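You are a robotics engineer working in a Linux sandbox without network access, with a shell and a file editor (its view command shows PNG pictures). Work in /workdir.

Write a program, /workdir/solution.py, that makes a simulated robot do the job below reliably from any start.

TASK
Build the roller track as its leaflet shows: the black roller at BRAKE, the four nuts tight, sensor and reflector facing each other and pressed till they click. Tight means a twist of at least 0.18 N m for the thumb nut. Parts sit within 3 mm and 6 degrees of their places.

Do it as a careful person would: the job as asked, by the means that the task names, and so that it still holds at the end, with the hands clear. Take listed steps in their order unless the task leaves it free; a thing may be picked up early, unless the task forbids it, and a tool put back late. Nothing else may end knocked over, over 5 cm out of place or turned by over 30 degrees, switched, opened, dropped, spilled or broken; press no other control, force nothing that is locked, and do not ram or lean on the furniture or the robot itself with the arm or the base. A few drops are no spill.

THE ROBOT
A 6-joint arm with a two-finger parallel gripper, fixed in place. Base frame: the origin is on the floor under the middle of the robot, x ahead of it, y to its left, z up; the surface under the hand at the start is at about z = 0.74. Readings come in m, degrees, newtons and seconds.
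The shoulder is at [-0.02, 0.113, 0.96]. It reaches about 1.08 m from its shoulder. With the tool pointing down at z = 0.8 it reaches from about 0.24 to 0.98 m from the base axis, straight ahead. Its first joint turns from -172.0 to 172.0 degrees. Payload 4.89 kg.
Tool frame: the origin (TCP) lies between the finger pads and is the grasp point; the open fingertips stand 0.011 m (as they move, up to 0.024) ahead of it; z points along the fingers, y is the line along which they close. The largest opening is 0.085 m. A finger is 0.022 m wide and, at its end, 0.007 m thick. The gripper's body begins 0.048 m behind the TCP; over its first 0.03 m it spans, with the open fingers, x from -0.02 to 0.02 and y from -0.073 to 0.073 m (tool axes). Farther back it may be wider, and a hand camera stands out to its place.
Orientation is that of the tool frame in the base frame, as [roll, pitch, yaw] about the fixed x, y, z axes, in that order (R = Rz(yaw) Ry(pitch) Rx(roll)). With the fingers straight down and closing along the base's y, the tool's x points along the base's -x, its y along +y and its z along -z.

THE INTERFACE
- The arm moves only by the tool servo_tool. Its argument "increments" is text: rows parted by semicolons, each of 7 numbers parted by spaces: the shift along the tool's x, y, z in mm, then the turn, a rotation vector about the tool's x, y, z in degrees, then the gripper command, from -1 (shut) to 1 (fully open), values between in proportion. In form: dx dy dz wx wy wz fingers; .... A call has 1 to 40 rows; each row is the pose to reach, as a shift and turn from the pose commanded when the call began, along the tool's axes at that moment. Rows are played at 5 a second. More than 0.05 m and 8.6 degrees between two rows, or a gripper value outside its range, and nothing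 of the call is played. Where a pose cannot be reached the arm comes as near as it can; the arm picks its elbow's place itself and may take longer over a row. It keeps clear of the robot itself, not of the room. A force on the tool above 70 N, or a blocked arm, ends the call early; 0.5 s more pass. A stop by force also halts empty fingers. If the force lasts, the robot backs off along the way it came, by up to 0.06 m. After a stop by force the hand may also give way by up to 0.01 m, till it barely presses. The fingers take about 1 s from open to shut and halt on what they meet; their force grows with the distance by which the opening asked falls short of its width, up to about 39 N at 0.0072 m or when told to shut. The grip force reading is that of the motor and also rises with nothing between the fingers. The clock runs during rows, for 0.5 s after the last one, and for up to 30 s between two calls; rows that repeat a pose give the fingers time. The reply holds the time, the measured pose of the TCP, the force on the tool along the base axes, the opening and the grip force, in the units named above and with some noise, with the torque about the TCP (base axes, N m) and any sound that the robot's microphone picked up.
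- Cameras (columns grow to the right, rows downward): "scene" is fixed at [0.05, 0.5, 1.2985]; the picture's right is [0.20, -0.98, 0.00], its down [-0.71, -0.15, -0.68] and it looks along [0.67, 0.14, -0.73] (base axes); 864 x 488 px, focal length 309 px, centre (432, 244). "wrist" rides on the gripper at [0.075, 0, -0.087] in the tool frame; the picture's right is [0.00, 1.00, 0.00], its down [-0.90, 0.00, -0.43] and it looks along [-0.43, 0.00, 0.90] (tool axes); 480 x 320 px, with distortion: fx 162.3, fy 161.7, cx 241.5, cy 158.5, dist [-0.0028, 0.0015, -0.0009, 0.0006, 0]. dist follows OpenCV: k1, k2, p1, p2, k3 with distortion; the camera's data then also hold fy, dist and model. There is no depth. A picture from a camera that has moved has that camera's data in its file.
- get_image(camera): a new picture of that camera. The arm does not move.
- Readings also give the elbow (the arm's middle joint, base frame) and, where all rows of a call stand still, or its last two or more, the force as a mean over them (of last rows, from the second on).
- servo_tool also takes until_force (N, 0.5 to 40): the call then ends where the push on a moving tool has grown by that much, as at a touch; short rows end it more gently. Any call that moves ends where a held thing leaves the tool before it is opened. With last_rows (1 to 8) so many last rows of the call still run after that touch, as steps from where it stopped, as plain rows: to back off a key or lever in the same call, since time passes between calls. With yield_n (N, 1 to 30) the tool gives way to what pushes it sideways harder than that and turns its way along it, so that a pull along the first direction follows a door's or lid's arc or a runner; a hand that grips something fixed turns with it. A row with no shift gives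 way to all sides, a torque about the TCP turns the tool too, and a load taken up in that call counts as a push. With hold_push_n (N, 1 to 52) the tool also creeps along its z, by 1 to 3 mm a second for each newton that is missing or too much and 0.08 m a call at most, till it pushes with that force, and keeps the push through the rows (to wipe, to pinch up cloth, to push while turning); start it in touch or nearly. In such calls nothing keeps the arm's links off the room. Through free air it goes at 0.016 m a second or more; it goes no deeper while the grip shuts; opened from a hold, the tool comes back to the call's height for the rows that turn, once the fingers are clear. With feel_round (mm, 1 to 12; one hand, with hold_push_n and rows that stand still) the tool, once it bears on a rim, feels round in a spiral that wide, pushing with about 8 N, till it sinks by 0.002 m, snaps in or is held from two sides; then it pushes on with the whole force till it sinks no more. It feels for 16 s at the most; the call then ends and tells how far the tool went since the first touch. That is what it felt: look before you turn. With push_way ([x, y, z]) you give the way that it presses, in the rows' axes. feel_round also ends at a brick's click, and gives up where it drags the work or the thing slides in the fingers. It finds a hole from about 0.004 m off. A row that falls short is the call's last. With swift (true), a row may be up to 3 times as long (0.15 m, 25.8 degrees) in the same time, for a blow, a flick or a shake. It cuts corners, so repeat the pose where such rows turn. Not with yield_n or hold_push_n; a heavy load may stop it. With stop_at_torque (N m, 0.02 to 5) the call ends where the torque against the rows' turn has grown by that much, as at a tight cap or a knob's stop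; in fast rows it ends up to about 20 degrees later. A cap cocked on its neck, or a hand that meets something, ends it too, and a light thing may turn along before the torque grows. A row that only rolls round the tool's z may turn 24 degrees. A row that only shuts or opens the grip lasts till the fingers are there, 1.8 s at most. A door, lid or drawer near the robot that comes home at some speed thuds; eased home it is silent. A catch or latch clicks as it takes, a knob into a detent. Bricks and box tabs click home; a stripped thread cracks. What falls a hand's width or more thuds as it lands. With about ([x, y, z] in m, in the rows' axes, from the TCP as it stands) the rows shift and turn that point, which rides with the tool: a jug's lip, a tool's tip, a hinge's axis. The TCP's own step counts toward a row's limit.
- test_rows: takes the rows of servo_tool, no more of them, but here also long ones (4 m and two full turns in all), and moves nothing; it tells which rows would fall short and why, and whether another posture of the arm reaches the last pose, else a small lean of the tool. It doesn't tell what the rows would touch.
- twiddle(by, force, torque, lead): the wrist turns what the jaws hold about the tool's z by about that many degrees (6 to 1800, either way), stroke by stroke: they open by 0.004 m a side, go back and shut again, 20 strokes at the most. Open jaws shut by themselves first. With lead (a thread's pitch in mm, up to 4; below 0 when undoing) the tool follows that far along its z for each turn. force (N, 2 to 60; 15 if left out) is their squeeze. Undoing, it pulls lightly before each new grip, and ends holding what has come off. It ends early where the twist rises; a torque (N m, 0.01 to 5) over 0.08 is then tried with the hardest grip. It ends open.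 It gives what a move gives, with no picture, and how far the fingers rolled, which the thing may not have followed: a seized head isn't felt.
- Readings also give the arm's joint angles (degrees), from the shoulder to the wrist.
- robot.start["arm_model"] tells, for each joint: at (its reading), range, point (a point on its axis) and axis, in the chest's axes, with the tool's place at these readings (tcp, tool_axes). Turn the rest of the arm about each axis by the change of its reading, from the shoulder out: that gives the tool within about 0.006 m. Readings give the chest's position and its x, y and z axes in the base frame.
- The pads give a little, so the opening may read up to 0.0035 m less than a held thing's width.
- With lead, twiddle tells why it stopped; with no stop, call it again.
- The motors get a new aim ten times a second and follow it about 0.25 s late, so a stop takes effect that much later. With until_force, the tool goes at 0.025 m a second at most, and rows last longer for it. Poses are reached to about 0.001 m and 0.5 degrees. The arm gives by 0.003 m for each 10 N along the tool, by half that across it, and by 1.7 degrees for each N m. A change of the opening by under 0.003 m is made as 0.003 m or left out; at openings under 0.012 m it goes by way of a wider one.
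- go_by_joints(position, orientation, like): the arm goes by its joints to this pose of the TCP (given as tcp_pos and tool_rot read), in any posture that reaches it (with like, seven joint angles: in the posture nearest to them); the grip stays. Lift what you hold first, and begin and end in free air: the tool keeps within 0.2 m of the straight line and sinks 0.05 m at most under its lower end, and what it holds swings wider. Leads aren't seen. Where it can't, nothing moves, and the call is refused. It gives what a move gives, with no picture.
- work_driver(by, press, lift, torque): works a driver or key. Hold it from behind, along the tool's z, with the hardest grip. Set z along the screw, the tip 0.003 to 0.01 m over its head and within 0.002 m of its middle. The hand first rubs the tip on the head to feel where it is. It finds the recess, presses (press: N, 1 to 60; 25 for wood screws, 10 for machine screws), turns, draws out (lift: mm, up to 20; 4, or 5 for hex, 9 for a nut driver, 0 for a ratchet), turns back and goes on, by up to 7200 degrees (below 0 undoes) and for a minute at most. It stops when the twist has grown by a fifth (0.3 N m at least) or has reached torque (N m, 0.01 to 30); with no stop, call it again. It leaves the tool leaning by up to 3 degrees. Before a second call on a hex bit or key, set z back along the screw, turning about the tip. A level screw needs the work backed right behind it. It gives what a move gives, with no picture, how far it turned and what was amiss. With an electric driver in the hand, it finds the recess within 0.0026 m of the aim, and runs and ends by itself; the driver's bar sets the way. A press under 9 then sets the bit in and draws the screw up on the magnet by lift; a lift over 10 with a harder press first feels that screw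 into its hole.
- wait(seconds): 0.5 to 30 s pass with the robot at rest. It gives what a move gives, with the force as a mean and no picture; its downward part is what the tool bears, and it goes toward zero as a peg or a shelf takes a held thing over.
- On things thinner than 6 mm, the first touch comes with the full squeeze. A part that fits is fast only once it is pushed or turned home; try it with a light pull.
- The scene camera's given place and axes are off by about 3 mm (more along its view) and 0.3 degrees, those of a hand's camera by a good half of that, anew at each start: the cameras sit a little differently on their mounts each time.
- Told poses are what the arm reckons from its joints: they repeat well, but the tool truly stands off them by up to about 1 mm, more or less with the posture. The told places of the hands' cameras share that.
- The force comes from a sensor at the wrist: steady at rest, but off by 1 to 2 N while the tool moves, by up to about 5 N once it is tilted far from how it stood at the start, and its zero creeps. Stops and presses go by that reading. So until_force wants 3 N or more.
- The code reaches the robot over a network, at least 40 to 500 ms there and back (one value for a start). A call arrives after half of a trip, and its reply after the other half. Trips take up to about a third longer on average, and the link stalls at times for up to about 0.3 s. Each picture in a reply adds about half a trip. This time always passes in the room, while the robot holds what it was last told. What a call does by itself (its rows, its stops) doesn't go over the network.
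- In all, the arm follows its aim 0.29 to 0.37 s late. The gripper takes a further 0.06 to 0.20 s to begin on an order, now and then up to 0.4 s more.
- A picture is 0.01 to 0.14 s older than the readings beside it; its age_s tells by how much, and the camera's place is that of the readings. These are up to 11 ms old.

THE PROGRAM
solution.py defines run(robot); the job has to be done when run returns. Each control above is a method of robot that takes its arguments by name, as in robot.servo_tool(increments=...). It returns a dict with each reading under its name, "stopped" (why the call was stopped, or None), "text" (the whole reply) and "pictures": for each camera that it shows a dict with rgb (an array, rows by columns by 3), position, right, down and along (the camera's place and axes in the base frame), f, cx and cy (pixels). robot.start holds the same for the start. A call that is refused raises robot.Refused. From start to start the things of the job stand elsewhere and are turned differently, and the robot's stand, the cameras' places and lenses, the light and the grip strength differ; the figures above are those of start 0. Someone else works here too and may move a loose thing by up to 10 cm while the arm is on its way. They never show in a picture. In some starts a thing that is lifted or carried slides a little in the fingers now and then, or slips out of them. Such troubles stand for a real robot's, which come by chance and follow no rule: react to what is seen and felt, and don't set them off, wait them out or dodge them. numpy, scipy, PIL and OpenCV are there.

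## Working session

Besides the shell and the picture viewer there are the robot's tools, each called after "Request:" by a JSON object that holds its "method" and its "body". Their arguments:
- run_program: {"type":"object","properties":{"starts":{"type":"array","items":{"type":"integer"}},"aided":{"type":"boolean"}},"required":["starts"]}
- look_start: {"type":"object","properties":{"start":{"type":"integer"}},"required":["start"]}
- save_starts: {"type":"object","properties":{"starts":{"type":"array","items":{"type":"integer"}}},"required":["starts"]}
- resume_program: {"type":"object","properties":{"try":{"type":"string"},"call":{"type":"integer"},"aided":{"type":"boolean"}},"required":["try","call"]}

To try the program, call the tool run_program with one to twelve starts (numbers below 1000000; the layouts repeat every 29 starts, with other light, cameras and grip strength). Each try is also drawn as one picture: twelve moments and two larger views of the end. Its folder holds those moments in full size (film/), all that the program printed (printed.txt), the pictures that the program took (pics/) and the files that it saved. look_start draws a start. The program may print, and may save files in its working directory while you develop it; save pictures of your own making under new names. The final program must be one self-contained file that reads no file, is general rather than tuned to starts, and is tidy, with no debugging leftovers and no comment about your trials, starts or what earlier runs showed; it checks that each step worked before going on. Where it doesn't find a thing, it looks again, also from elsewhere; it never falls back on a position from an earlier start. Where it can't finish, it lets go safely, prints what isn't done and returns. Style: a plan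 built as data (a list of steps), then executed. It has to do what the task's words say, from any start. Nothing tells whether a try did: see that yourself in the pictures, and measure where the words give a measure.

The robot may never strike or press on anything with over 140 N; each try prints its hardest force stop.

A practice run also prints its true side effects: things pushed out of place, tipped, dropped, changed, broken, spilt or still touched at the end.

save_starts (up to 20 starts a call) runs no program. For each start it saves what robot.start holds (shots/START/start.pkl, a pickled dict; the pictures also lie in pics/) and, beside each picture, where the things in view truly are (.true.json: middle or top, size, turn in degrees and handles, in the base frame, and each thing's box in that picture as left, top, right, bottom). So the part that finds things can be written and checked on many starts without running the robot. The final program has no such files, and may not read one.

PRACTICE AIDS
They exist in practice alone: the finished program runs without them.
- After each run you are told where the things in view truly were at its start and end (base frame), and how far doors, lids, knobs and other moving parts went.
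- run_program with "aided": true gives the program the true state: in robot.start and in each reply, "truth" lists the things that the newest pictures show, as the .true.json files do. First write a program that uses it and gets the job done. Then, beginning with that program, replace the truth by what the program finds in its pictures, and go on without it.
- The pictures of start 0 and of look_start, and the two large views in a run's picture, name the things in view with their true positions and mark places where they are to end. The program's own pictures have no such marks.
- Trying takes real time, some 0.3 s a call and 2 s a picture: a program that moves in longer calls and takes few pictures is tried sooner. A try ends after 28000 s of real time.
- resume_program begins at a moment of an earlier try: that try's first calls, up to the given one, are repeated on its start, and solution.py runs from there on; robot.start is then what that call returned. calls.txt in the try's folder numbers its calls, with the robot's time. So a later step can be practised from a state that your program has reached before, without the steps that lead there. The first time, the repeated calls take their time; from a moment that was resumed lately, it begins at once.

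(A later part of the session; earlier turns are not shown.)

Request:
{"method": "run_program", "body": {"starts": [37,42,43,44,45,46,47,48,49,50,51], "aided": true}}

```text
start 37: the program ran to its end; ended at 1296 s after 546 calls; force stops 0; side effects: none; picture: runs/025_start37/film.png
truly, at the start (base frame, m): track frame middle [0.676, 0.582, 0.784], turned -44.0 degrees; black brake roller middle [0.417, 0.774, 0.761], turned -37.0 degrees; blue roller middle [0.321, 0.845, 0.761], turned -37.0 degrees; blue roller middle [0.369, 0.809, 0.761], turned -37.0 degrees; blue roller middle [0.466, 0.738, 0.761], turned -37.0 degrees; blue roller middle [0.923, 0.46, 0.761], turned -31.0 degrees; blue roller middle [0.974, 0.429, 0.761], turned -31.0 degrees; blue roller middle [1.026, 0.397, 0.761], turned -31.0 degrees; guide rail middle [0.585, 0.346, 0.748], turned -56.0 degrees; guide rail middle [0.428, 0.413, 0.748], turned -45.0 degrees; end stop middle [0.763, 0.153, 0.758], turned 47.0 degrees; thumb nut middle [0.418, 0.498, 0.747], turned 5.0 degrees; thumb nut middle [0.849, 0.1, 0.747], turned -151.0 degrees; thumb nut middle [0.487, 0.577, 0.747], turned -35.0 degrees; thumb nut middle [0.881, 0.213, 0.747], turned -56.0 degrees; light sensor middle [0.764, 0.326, 0.751], turned -50.0 degrees
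truly, at the end (base frame, m): track frame middle [0.652, 0.558, 0.784], turned -44.0 degrees; black brake roller middle [0.547, 0.659, 0.787], turned -44.0 degrees; blue roller middle [0.712, 0.5, 0.787], turned -44.0 degrees; blue roller middle [0.68, 0.531, 0.787], turned -44.0 degrees; blue roller middle [0.613, 0.595, 0.787], turned -44.0 degrees; blue roller middle [0.58, 0.627, 0.787], turned -44.0 degrees; blue roller middle [0.645, 0.563, 0.787], turned -44.0 degrees; blue roller middle [1.018, 0.399, 0.761], turned -31.0 degrees; guide rail middle [0.585, 0.346, 0.748], turned -56.0 degrees; guide rail middle [0.428, 0.413, 0.748], turned -45.0 degrees; end stop middle [0.763, 0.153, 0.758], turned 47.0 degrees; thumb nut middle [0.418, 0.498, 0.747], turned 5.0 degrees; thumb nut middle [0.849, 0.1, 0.747], turned -151.0 degrees; thumb nut middle [0.487, 0.577, 0.747], turned -35.0 degrees; thumb nut middle [0.881, 0.213, 0.747], turned -56.0 degrees; light sensor middle [0.764, 0.326, 0.751], turned -50.0 degrees
lay in the blue roller 4: the blue roller sits badly in the fingers
lay in the blue roller 4: the blue roller sits badly in the fingers
lay in the blue roller 6: the blue roller can't be got at
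lay in the blue roller 6: the blue roller can't be got at
lay in the blue roller 6: the blue roller can't be got at
lay in the blue roller 6: the blue roller can't be got at
lay in the blue roller 6: the blue roller can't be got at
lay in the blue roller 6: the blue roller can't be got at
Not done: lay in the blue roller 6, put on guide rail 1, put on guide

start 42: the simulator could not run this start; take another

start 43: the program ran to its end; ended at 1611 s after 470 calls; force stops 0; side effects: none; picture: runs/025_start43/film.png
truly, at the start (base frame, m): track frame middle [0.608, 0.51, 0.784], turned -50.0 degrees; black brake roller middle [0.381, 0.711, 0.761], turned -46.0 degrees; blue roller middle [0.297, 0.796, 0.761], turned -46.0 degrees; blue roller middle [0.339, 0.754, 0.761], turned -46.0 degrees; blue roller middle [0.423, 0.668, 0.761], turned -46.0 degrees; blue roller middle [0.766, 0.327, 0.761], turned -32.0 degrees; blue roller middle [0.817, 0.296, 0.761], turned -32.0 degrees; blue roller middle [0.868, 0.264, 0.761], turned -32.0 degrees; guide rail middle [0.488, 0.276, 0.748], turned 128.0 degrees; guide rail middle [0.486, 0.384, 0.748], turned -39.0 degrees; end stop middle [0.827, 0.133, 0.758], turned 34.0 degrees; thumb nut middle [0.301, 0.497, 0.747], turned -139.0 degrees; thumb nut middle [0.843, 0.023, 0.747], turned -46.0 degrees; thumb nut middle [0.363, 0.41, 0.747], turned 135.0 degrees; thumb nut middle [0.75, 0.068, 0.747], turned -137.0 degrees; light sensor middle [0.647, 0.166, 0.751], turned -73.0 degrees
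truly, at the end (base frame, m): track frame middle [0.608, 0.51, 0.784], turned -50.0 degrees; black brake roller middle [0.514, 0.621, 0.787], turned -50.0 degrees; blue roller middle [0.692, 0.41, 0.787], turned -50.0 degrees; blue roller middle [0.662, 0.446, 0.787], turned -50.0 degrees; blue roller middle [0.574, 0.551, 0.787], turned -50.0 degrees; blue roller middle [0.544, 0.586, 0.787], turned -50.0 degrees; blue roller middle [0.603, 0.515, 0.787], turned -50.0 degrees; blue roller middle [0.633, 0.48, 0.787], turned -50.0 degrees; guide rail middle [0.557, 0.478, 0.808], turned 130.0 degrees; guide rail middle [0.649, 0.554, 0.808], turned -50.0 degrees; end stop middle [0.717, 0.381, 0.802], turned 130.0 degrees; thumb nut middle [0.575, 0.642, 0.823], turned -150.0 degrees; thumb nut middle [0.631, 0.389, 0.823], turned -30.0 degrees; thumb nut middle [0.483, 0.565, 0.823], turned 128.0 degrees; thumb nut middle [0.723, 0.467, 0.823], turned -112.0 degrees; light sensor middle [0.583, 0.409, 0.822], turned -50.0 degrees
The roller track is built.

start 44: the program ran to its end; ended at 1627 s after 468 calls; force stops 0; side effects: none; picture: runs/025_start44/film.png
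truly, at the start (base frame, m): track frame middle [0.491, 0.62, 0.784], turned -41.0 degrees; black brake roller middle [0.271, 0.892, 0.761], turned -33.0 degrees; blue roller middle [0.171, 0.957, 0.761], turned -33.0 degrees; blue roller middle [0.221, 0.925, 0.761], turned -33.0 degrees; blue roller middle [0.322, 0.859, 0.761], turned -33.0 degrees; blue roller middle [0.703, 0.434, 0.761], turned -59.0 degrees; blue roller middle [0.734, 0.382, 0.761], turned -59.0 degrees; blue roller middle [0.765, 0.331, 0.761], turned -59.0 degrees; guide rail middle [0.231, 0.466, 0.748], turned 136.0 degrees; guide rail middle [0.323, 0.475, 0.748], turned 120.0 degrees; end stop middle [0.516, 0.255, 0.758], turned -87.0 degrees; thumb nut middle [0.175, 0.603, 0.747], turned -57.0 degrees; thumb nut middle [0.594, 0.216, 0.747], turned -79.0 degrees; thumb nut middle [0.24, 0.665, 0.747], turned 71.0 degrees; thumb nut middle [0.714, 0.214, 0.747], turned 76.0 degrees; light sensor middle [0.485, 0.35, 0.751], turned -168.0 degrees
truly, at the end (base frame, m): track frame middle [0.49, 0.62, 0.784], turned -41.0 degrees; black brake roller middle [0.38, 0.716, 0.787], turned -41.0 degrees; blue roller middle [0.587, 0.534, 0.787], turned -41.0 degrees; blue roller middle [0.518, 0.595, 0.787], turned -41.0 degrees; blue roller middle [0.449, 0.655, 0.787], turned -41.0 degrees; blue roller middle [0.415, 0.686, 0.787], turned -41.0 degrees; blue roller middle [0.484, 0.626, 0.787], turned -41.0 degrees; blue roller middle [0.552, 0.564, 0.787], turned -41.0 degrees; guide rail middle [0.445, 0.581, 0.808], turned 139.0 degrees; guide rail middle [0.524, 0.67, 0.808], turned 139.0 degrees; end stop middle [0.616, 0.51, 0.802], turned -41.0 degrees; thumb nut middle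 [0.437, 0.746, 0.823], turned -80.0 degrees; thumb nut middle [0.531, 0.504, 0.823], turned -68.0 degrees; thumb nut middle [0.358, 0.656, 0.823], turned 48.0 degrees; thumb nut middle [0.61, 0.595, 0.823], turned 101.0 degrees; light sensor middle [0.481, 0.517, 0.822], turned -41.0 degrees
The roller track is built.

start 45: the program ran to its end; ended at 1640 s after 467 calls; force stops 0; side effects: none; picture: runs/025_start45/film.png
truly, at the start (base frame, m): track frame middle [0.56, 0.604, 0.784], turned 138.0 degrees; black brake roller middle [0.292, 0.838, 0.761], turned -47.0 degrees; blue roller middle [0.211, 0.926, 0.761], turned -47.0 degrees; blue roller middle [0.252, 0.882, 0.761], turned -47.0 degrees; blue roller middle [0.333, 0.794, 0.761], turned -47.0 degrees; blue roller middle [0.787, 0.418, 0.761], turned -53.0 degrees; blue roller middle [0.822, 0.37, 0.761], turned -53.0 degrees; blue roller middle [0.858, 0.322, 0.761], turned -53.0 degrees; guide rail middle [0.373, 0.429, 0.748], turned -44.0 degrees; guide rail middle [0.428, 0.491, 0.748], turned -34.0 degrees; end stop middle [0.738, 0.104, 0.758], turned 166.0 degrees; thumb nut middle [0.246, 0.569, 0.747], turned 162.0 degrees; thumb nut middle [0.654, 0.345, 0.747], turned 41.0 degrees; thumb nut middle [0.308, 0.633, 0.747], turned 162.0 degrees; thumb nut middle [0.775, 0.263, 0.747], turned -165.0 degrees; light sensor middle [0.61, 0.314, 0.751], turned -71.0 degrees
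truly, at the end (base frame, m): track frame middle [0.56, 0.604, 0.784], turned 137.0 degrees; black brake roller middle [0.667, 0.505, 0.787], turned -43.0 degrees; blue roller middle [0.499, 0.661, 0.787], turned -43.0 degrees; blue roller middle [0.532, 0.63, 0.787], turned -43.0 degrees; blue roller middle [0.6, 0.567, 0.787], turned -43.0 degrees; blue roller middle [0.634, 0.536, 0.787], turned -43.0 degrees; blue roller middle [0.566, 0.599, 0.787], turned -43.0 degrees; blue roller middle [0.465, 0.693, 0.787], turned -43.0 degrees; guide rail middle [0.606, 0.643, 0.808], turned -43.0 degrees; guide rail middle [0.525, 0.555, 0.808], turned -43.0 degrees; end stop middle [0.436, 0.718, 0.802], turned -43.0 degrees; thumb nut middle [0.609, 0.476, 0.823], turned 129.0 degrees; thumb nut middle [0.691, 0.564, 0.823], turned 43.0 degrees; thumb nut middle [0.522, 0.72, 0.823], turned 139.0 degrees; thumb nut middle [0.441, 0.632, 0.823], turned -134.0 degrees; light sensor middle [0.572, 0.707, 0.822], turned 137.0 degrees
The roller track is built.

start 46: the program ran to its end; ended at 1644 s after 510 calls; force stops 0; side effects: none; picture: runs/025_start46/film.png
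truly, at the start (base frame, m): track frame middle [0.641, 0.538, 0.784], turned -44.0 degrees; black brake roller middle [0.449, 0.823, 0.761], turned -60.0 degrees; blue roller middle [0.389, 0.927, 0.761], turned -60.0 degrees; blue roller middle [0.419, 0.875, 0.761], turned -60.0 degrees; blue roller middle [0.479, 0.771, 0.761], turned -60.0 degrees; blue roller middle [0.848, 0.386, 0.761], turned -30.0 degrees; blue roller middle [0.9, 0.356, 0.761], turned -30.0 degrees; blue roller middle [0.952, 0.326, 0.761], turned -30.0 degrees; guide rail middle [0.44, 0.387, 0.748], turned -47.0 degrees; guide rail middle [0.503, 0.436, 0.748], turned -44.0 degrees; end stop middle [0.911, 0.121, 0.758], turned 170.0 degrees; thumb nut middle [0.297, 0.511, 0.747], turned 136.0 degrees; thumb nut middle [0.795, 0.133, 0.747], turned 99.0 degrees; thumb nut middle [0.353, 0.6, 0.747], turned -116.0 degrees; thumb nut middle [0.721, 0.093, 0.747], turned -69.0 degrees; light sensor middle [0.684, 0.223, 0.751], turned -152.0 degrees
truly, at the end (base frame, m): track frame middle [0.641, 0.538, 0.784], turned -44.0 degrees; black brake roller middle [0.535, 0.638, 0.787], turned -44.0 degrees; blue roller middle [0.733, 0.447, 0.787], turned -44.0 degrees; blue roller middle [0.668, 0.511, 0.787], turned -44.0 degrees; blue roller middle [0.602, 0.575, 0.787], turned -44.0 degrees; blue roller middle [0.569, 0.607, 0.787], turned -44.0 degrees; blue roller middle [0.635, 0.543, 0.787], turned -44.0 degrees; blue roller middle [0.7, 0.479, 0.787], turned 136.0 degrees; guide rail middle [0.594, 0.5, 0.808], turned -44.0 degrees; guide rail middle [0.677, 0.586, 0.808], turned -44.0 degrees; end stop middle [0.761, 0.421, 0.802], turned -44.0 degrees; thumb nut middle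 [0.594, 0.666, 0.823], turned 104.0 degrees; thumb nut middle [0.676, 0.42, 0.823], turned 110.0 degrees; thumb nut middle [0.51, 0.58, 0.823], turned -159.0 degrees; thumb nut middle [0.759, 0.506, 0.823], turned -57.0 degrees; light sensor middle [0.626, 0.435, 0.822], turned -44.0 degrees
The roller track is built.

start 47: the program ran to its end; ended at 1568 s after 489 calls; force stops 0; side effects: none; picture: runs/025_start47/film.png
truly, at the start (base frame, m): track frame middle [0.468, 0.603, 0.784], turned -42.0 degrees; black brake roller middle [0.265, 0.877, 0.761], turned -53.0 degrees; blue roller middle [0.193, 0.973, 0.761], turned -53.0 degrees; blue roller middle [0.229, 0.925, 0.761], turned -53.0 degrees; blue roller middle [0.3, 0.829, 0.761], turned -53.0 degrees; blue roller middle [0.69, 0.469, 0.761], turned -40.0 degrees; blue roller middle [0.736, 0.43, 0.761], turned -40.0 degrees; blue roller middle [0.781, 0.391, 0.761], turned -40.0 degrees; guide rail middle [0.26, 0.482, 0.748], turned 132.0 degrees; guide rail middle [0.351, 0.469, 0.748], turned -49.0 degrees; end stop middle [0.693, 0.155, 0.758], turned 143.0 degrees; thumb nut middle [0.196, 0.71, 0.747], turned -147.0 degrees; thumb nut middle [0.564, 0.201, 0.747], turned 59.0 degrees; thumb nut middle [0.214, 0.657, 0.747], turned 84.0 degrees; thumb nut middle [0.7, 0.295, 0.747], turned -132.0 degrees; light sensor middle [0.534, 0.322, 0.751], turned -67.0 degrees
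truly, at the end (base frame, m): track frame middle [0.468, 0.603, 0.784], turned -42.0 degrees; black brake roller middle [0.359, 0.7, 0.787], turned -42.0 degrees; blue roller middle [0.563, 0.516, 0.787], turned -42.0 degrees; blue roller middle [0.53, 0.547, 0.787], turned -42.0 degrees; blue roller middle [0.428, 0.64, 0.787], turned -42.0 degrees; blue roller middle [0.395, 0.671, 0.787], turned -42.0 degrees; blue roller middle [0.462, 0.609, 0.787], turned -42.0 degrees; blue roller middle [0.496, 0.578, 0.787], turned -42.0 degrees; guide rail middle [0.422, 0.563, 0.808], turned 137.0 degrees; guide rail middle [0.501, 0.652, 0.808], turned -42.0 degrees; end stop middle [0.592, 0.49, 0.802], turned 138.0 degrees; thumb nut middle [0.336, 0.641, 0.823], turned 174.0 degrees; thumb nut middle [0.506, 0.486, 0.823], turned 70.0 degrees; thumb nut middle [0.417, 0.73, 0.823], turned 51.0 degrees; thumb nut middle [0.587, 0.575, 0.823], turned -122.0 degrees; light sensor middle [0.456, 0.5, 0.822], turned -42.0 degrees
The roller track is built.

start 48: the program ran to its end; ended at 1541 s after 462 calls; force stops 0; side effects: none; picture: runs/025_start48/film.png
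truly, at the start (base frame, m): track frame middle [0.528, 0.593, 0.784], turned -40.0 degrees; black brake roller middle [0.296, 0.801, 0.761], turned -42.0 degrees; blue roller middle [0.206, 0.881, 0.761], turned -42.0 degrees; blue roller middle [0.251, 0.841, 0.761], turned -42.0 degrees; blue roller middle [0.34, 0.761, 0.761], turned -42.0 degrees; blue roller middle [0.699, 0.434, 0.761], turned -43.0 degrees; blue roller middle [0.742, 0.393, 0.761], turned -43.0 degrees; blue roller middle [0.786, 0.352, 0.761], turned -43.0 degrees; guide rail middle [0.411, 0.356, 0.748], turned -42.0 degrees; guide rail middle [0.395, 0.495, 0.748], turned -53.0 degrees; end stop middle [0.86, 0.272, 0.758], turned 126.0 degrees; thumb nut middle [0.279, 0.519, 0.747], turned 165.0 degrees; thumb nut middle [0.61, 0.177, 0.747], turned 96.0 degrees; thumb nut middle [0.206, 0.55, 0.747], turned -104.0 degrees; thumb nut middle [0.714, 0.232, 0.747], turned -143.0 degrees; light sensor middle [0.552, 0.295, 0.751], turned 112.0 degrees
truly, at the end (base frame, m): track frame middle [0.528, 0.592, 0.784], turned -41.0 degrees; black brake roller middle [0.416, 0.687, 0.787], turned -41.0 degrees; blue roller middle [0.626, 0.508, 0.787], turned -41.0 degrees; blue roller middle [0.592, 0.538, 0.787], turned -41.0 degrees; blue roller middle [0.487, 0.628, 0.787], turned -41.0 degrees; blue roller middle [0.452, 0.657, 0.787], turned -41.0 degrees; blue roller middle [0.522, 0.598, 0.787], turned -41.0 degrees; blue roller middle [0.556, 0.568, 0.787], turned -40.0 degrees; guide rail middle [0.483, 0.552, 0.808], turned -41.0 degrees; guide rail middle [0.561, 0.642, 0.808], turned -41.0 degrees; end stop middle [0.655, 0.483, 0.802], turned 140.0 degrees; thumb nut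 middle [0.395, 0.627, 0.823], turned 149.0 degrees; thumb nut middle [0.57, 0.477, 0.823], turned 100.0 degrees; thumb nut middle [0.473, 0.718, 0.823], turned -126.0 degrees; thumb nut middle [0.648, 0.569, 0.823], turned -125.0 degrees; light sensor middle [0.52, 0.489, 0.822], turned -41.0 degrees
The roller track is built.

start 49: the simulator could not run this start; take another

start 50: the program ran to its end; ended at 1672 s after 493 calls; force stops 0; side effects: none; picture: runs/025_start50/film.png
truly, at the start (base frame, m): track frame middle [0.637, 0.544, 0.784], turned -45.0 degrees; black brake roller middle [0.482, 0.825, 0.761], turned -59.0 degrees; blue roller middle [0.419, 0.927, 0.761], turned -59.0 degrees; blue roller middle [0.45, 0.876, 0.761], turned -59.0 degrees; blue roller middle [0.513, 0.774, 0.761], turned -59.0 degrees; blue roller middle [0.862, 0.43, 0.761], turned -65.0 degrees; blue roller middle [0.887, 0.375, 0.761], turned -65.0 degrees; blue roller middle [0.912, 0.321, 0.761], turned -65.0 degrees; guide rail middle [0.418, 0.449, 0.748], turned -46.0 degrees; guide rail middle [0.475, 0.481, 0.748], turned 127.0 degrees; end stop middle [0.728, 0.192, 0.758], turned 115.0 degrees; thumb nut middle [0.286, 0.671, 0.747], turned -3.0 degrees; thumb nut middle [0.857, 0.141, 0.747], turned 119.0 degrees; thumb nut middle [0.403, 0.689, 0.747], turned -99.0 degrees; thumb nut middle [0.966, 0.247, 0.747], turned 108.0 degrees; light sensor middle [0.73, 0.313, 0.751], turned -112.0 degrees
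truly, at the end (base frame, m): track frame middle [0.636, 0.543, 0.784], turned -45.0 degrees; black brake roller middle [0.534, 0.646, 0.787], turned -45.0 degrees; blue roller middle [0.729, 0.452, 0.787], turned -45.0 degrees; blue roller middle [0.696, 0.485, 0.787], turned -45.0 degrees; blue roller middle [0.631, 0.549, 0.787], turned -45.0 degrees; blue roller middle [0.566, 0.613, 0.787], turned -45.0 degrees; blue roller middle [0.598, 0.581, 0.787], turned -45.0 degrees; blue roller middle [0.663, 0.516, 0.787], turned -45.0 degrees; guide rail middle [0.588, 0.507, 0.808], turned -45.0 degrees; guide rail middle [0.672, 0.592, 0.808], turned 135.0 degrees; end stop middle [0.756, 0.425, 0.802], turned 135.0 degrees; thumb nut middle [0.67, 0.425, 0.823], turned -57.0 degrees; thumb nut middle [0.755, 0.51, 0.823], turned 127.0 degrees; thumb nut middle [0.507, 0.587, 0.823], turned -135.0 degrees; thumb nut middle [0.591, 0.672, 0.823], turned 110.0 degrees; light sensor middle [0.62, 0.44, 0.822], turned -45.0 degrees
The roller track is built.

start 51: the program ran to its end; ended at 1975 s after 533 calls; force stops 0; side effects: none; picture: runs/025_start51/film.png
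truly, at the start (base frame, m): track frame middle [0.655, 0.481, 0.784], turned -47.0 degrees; black brake roller middle [0.465, 0.725, 0.761], turned -62.0 degrees; blue roller middle [0.408, 0.831, 0.761], turned -62.0 degrees; blue roller middle [0.436, 0.778, 0.761], turned -62.0 degrees; blue roller middle [0.493, 0.672, 0.761], turned -62.0 degrees; blue roller middle [0.873, 0.307, 0.761], turned -29.0 degrees; blue roller middle [0.925, 0.278, 0.761], turned -29.0 degrees; blue roller middle [0.978, 0.249, 0.761], turned -29.0 degrees; guide rail middle [0.459, 0.375, 0.748], turned -52.0 degrees; guide rail middle [0.496, 0.447, 0.748], turned -47.0 degrees; end stop middle [0.725, 0.155, 0.758], turned -67.0 degrees; thumb nut middle [0.34, 0.578, 0.747], turned 81.0 degrees; thumb nut middle [0.87, 0.189, 0.747], turned -18.0 degrees; thumb nut middle [0.361, 0.683, 0.747], turned 84.0 degrees; thumb nut middle [0.818, 0.15, 0.747], turned -140.0 degrees; light sensor middle [0.677, 0.244, 0.751], turned 49.0 degrees
truly, at the end (base frame, m): track frame middle [0.655, 0.48, 0.784], turned -47.0 degrees; black brake roller middle [0.555, 0.587, 0.787], turned -47.0 degrees; blue roller middle [0.712, 0.42, 0.787], turned -47.0 degrees; blue roller middle [0.681, 0.453, 0.787], turned -47.0 degrees; blue roller middle [0.618, 0.521, 0.787], turned -47.0 degrees; blue roller middle [0.588, 0.554, 0.787], turned -47.0 degrees; blue roller middle [0.65, 0.486, 0.787], turned -47.0 degrees; blue roller middle [0.744, 0.386, 0.787], turned -47.0 degrees; guide rail middle [0.605, 0.445, 0.808], turned -47.0 degrees; guide rail middle [0.693, 0.527, 0.808], turned -47.0 degrees; end stop middle [0.77, 0.357, 0.802], turned -47.0 degrees; thumb nut middle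 [0.527, 0.53, 0.823], turned 40.0 degrees; thumb nut middle [0.772, 0.443, 0.823], turned -2.0 degrees; thumb nut middle [0.684, 0.361, 0.823], turned 29.0 degrees; thumb nut middle [0.615, 0.611, 0.823], turned -126.0 degrees; light sensor middle [0.635, 0.379, 0.822], turned -47.0 degrees
start thumb nut 3: the fingers missed the thumb nut
The roller track is built.
```

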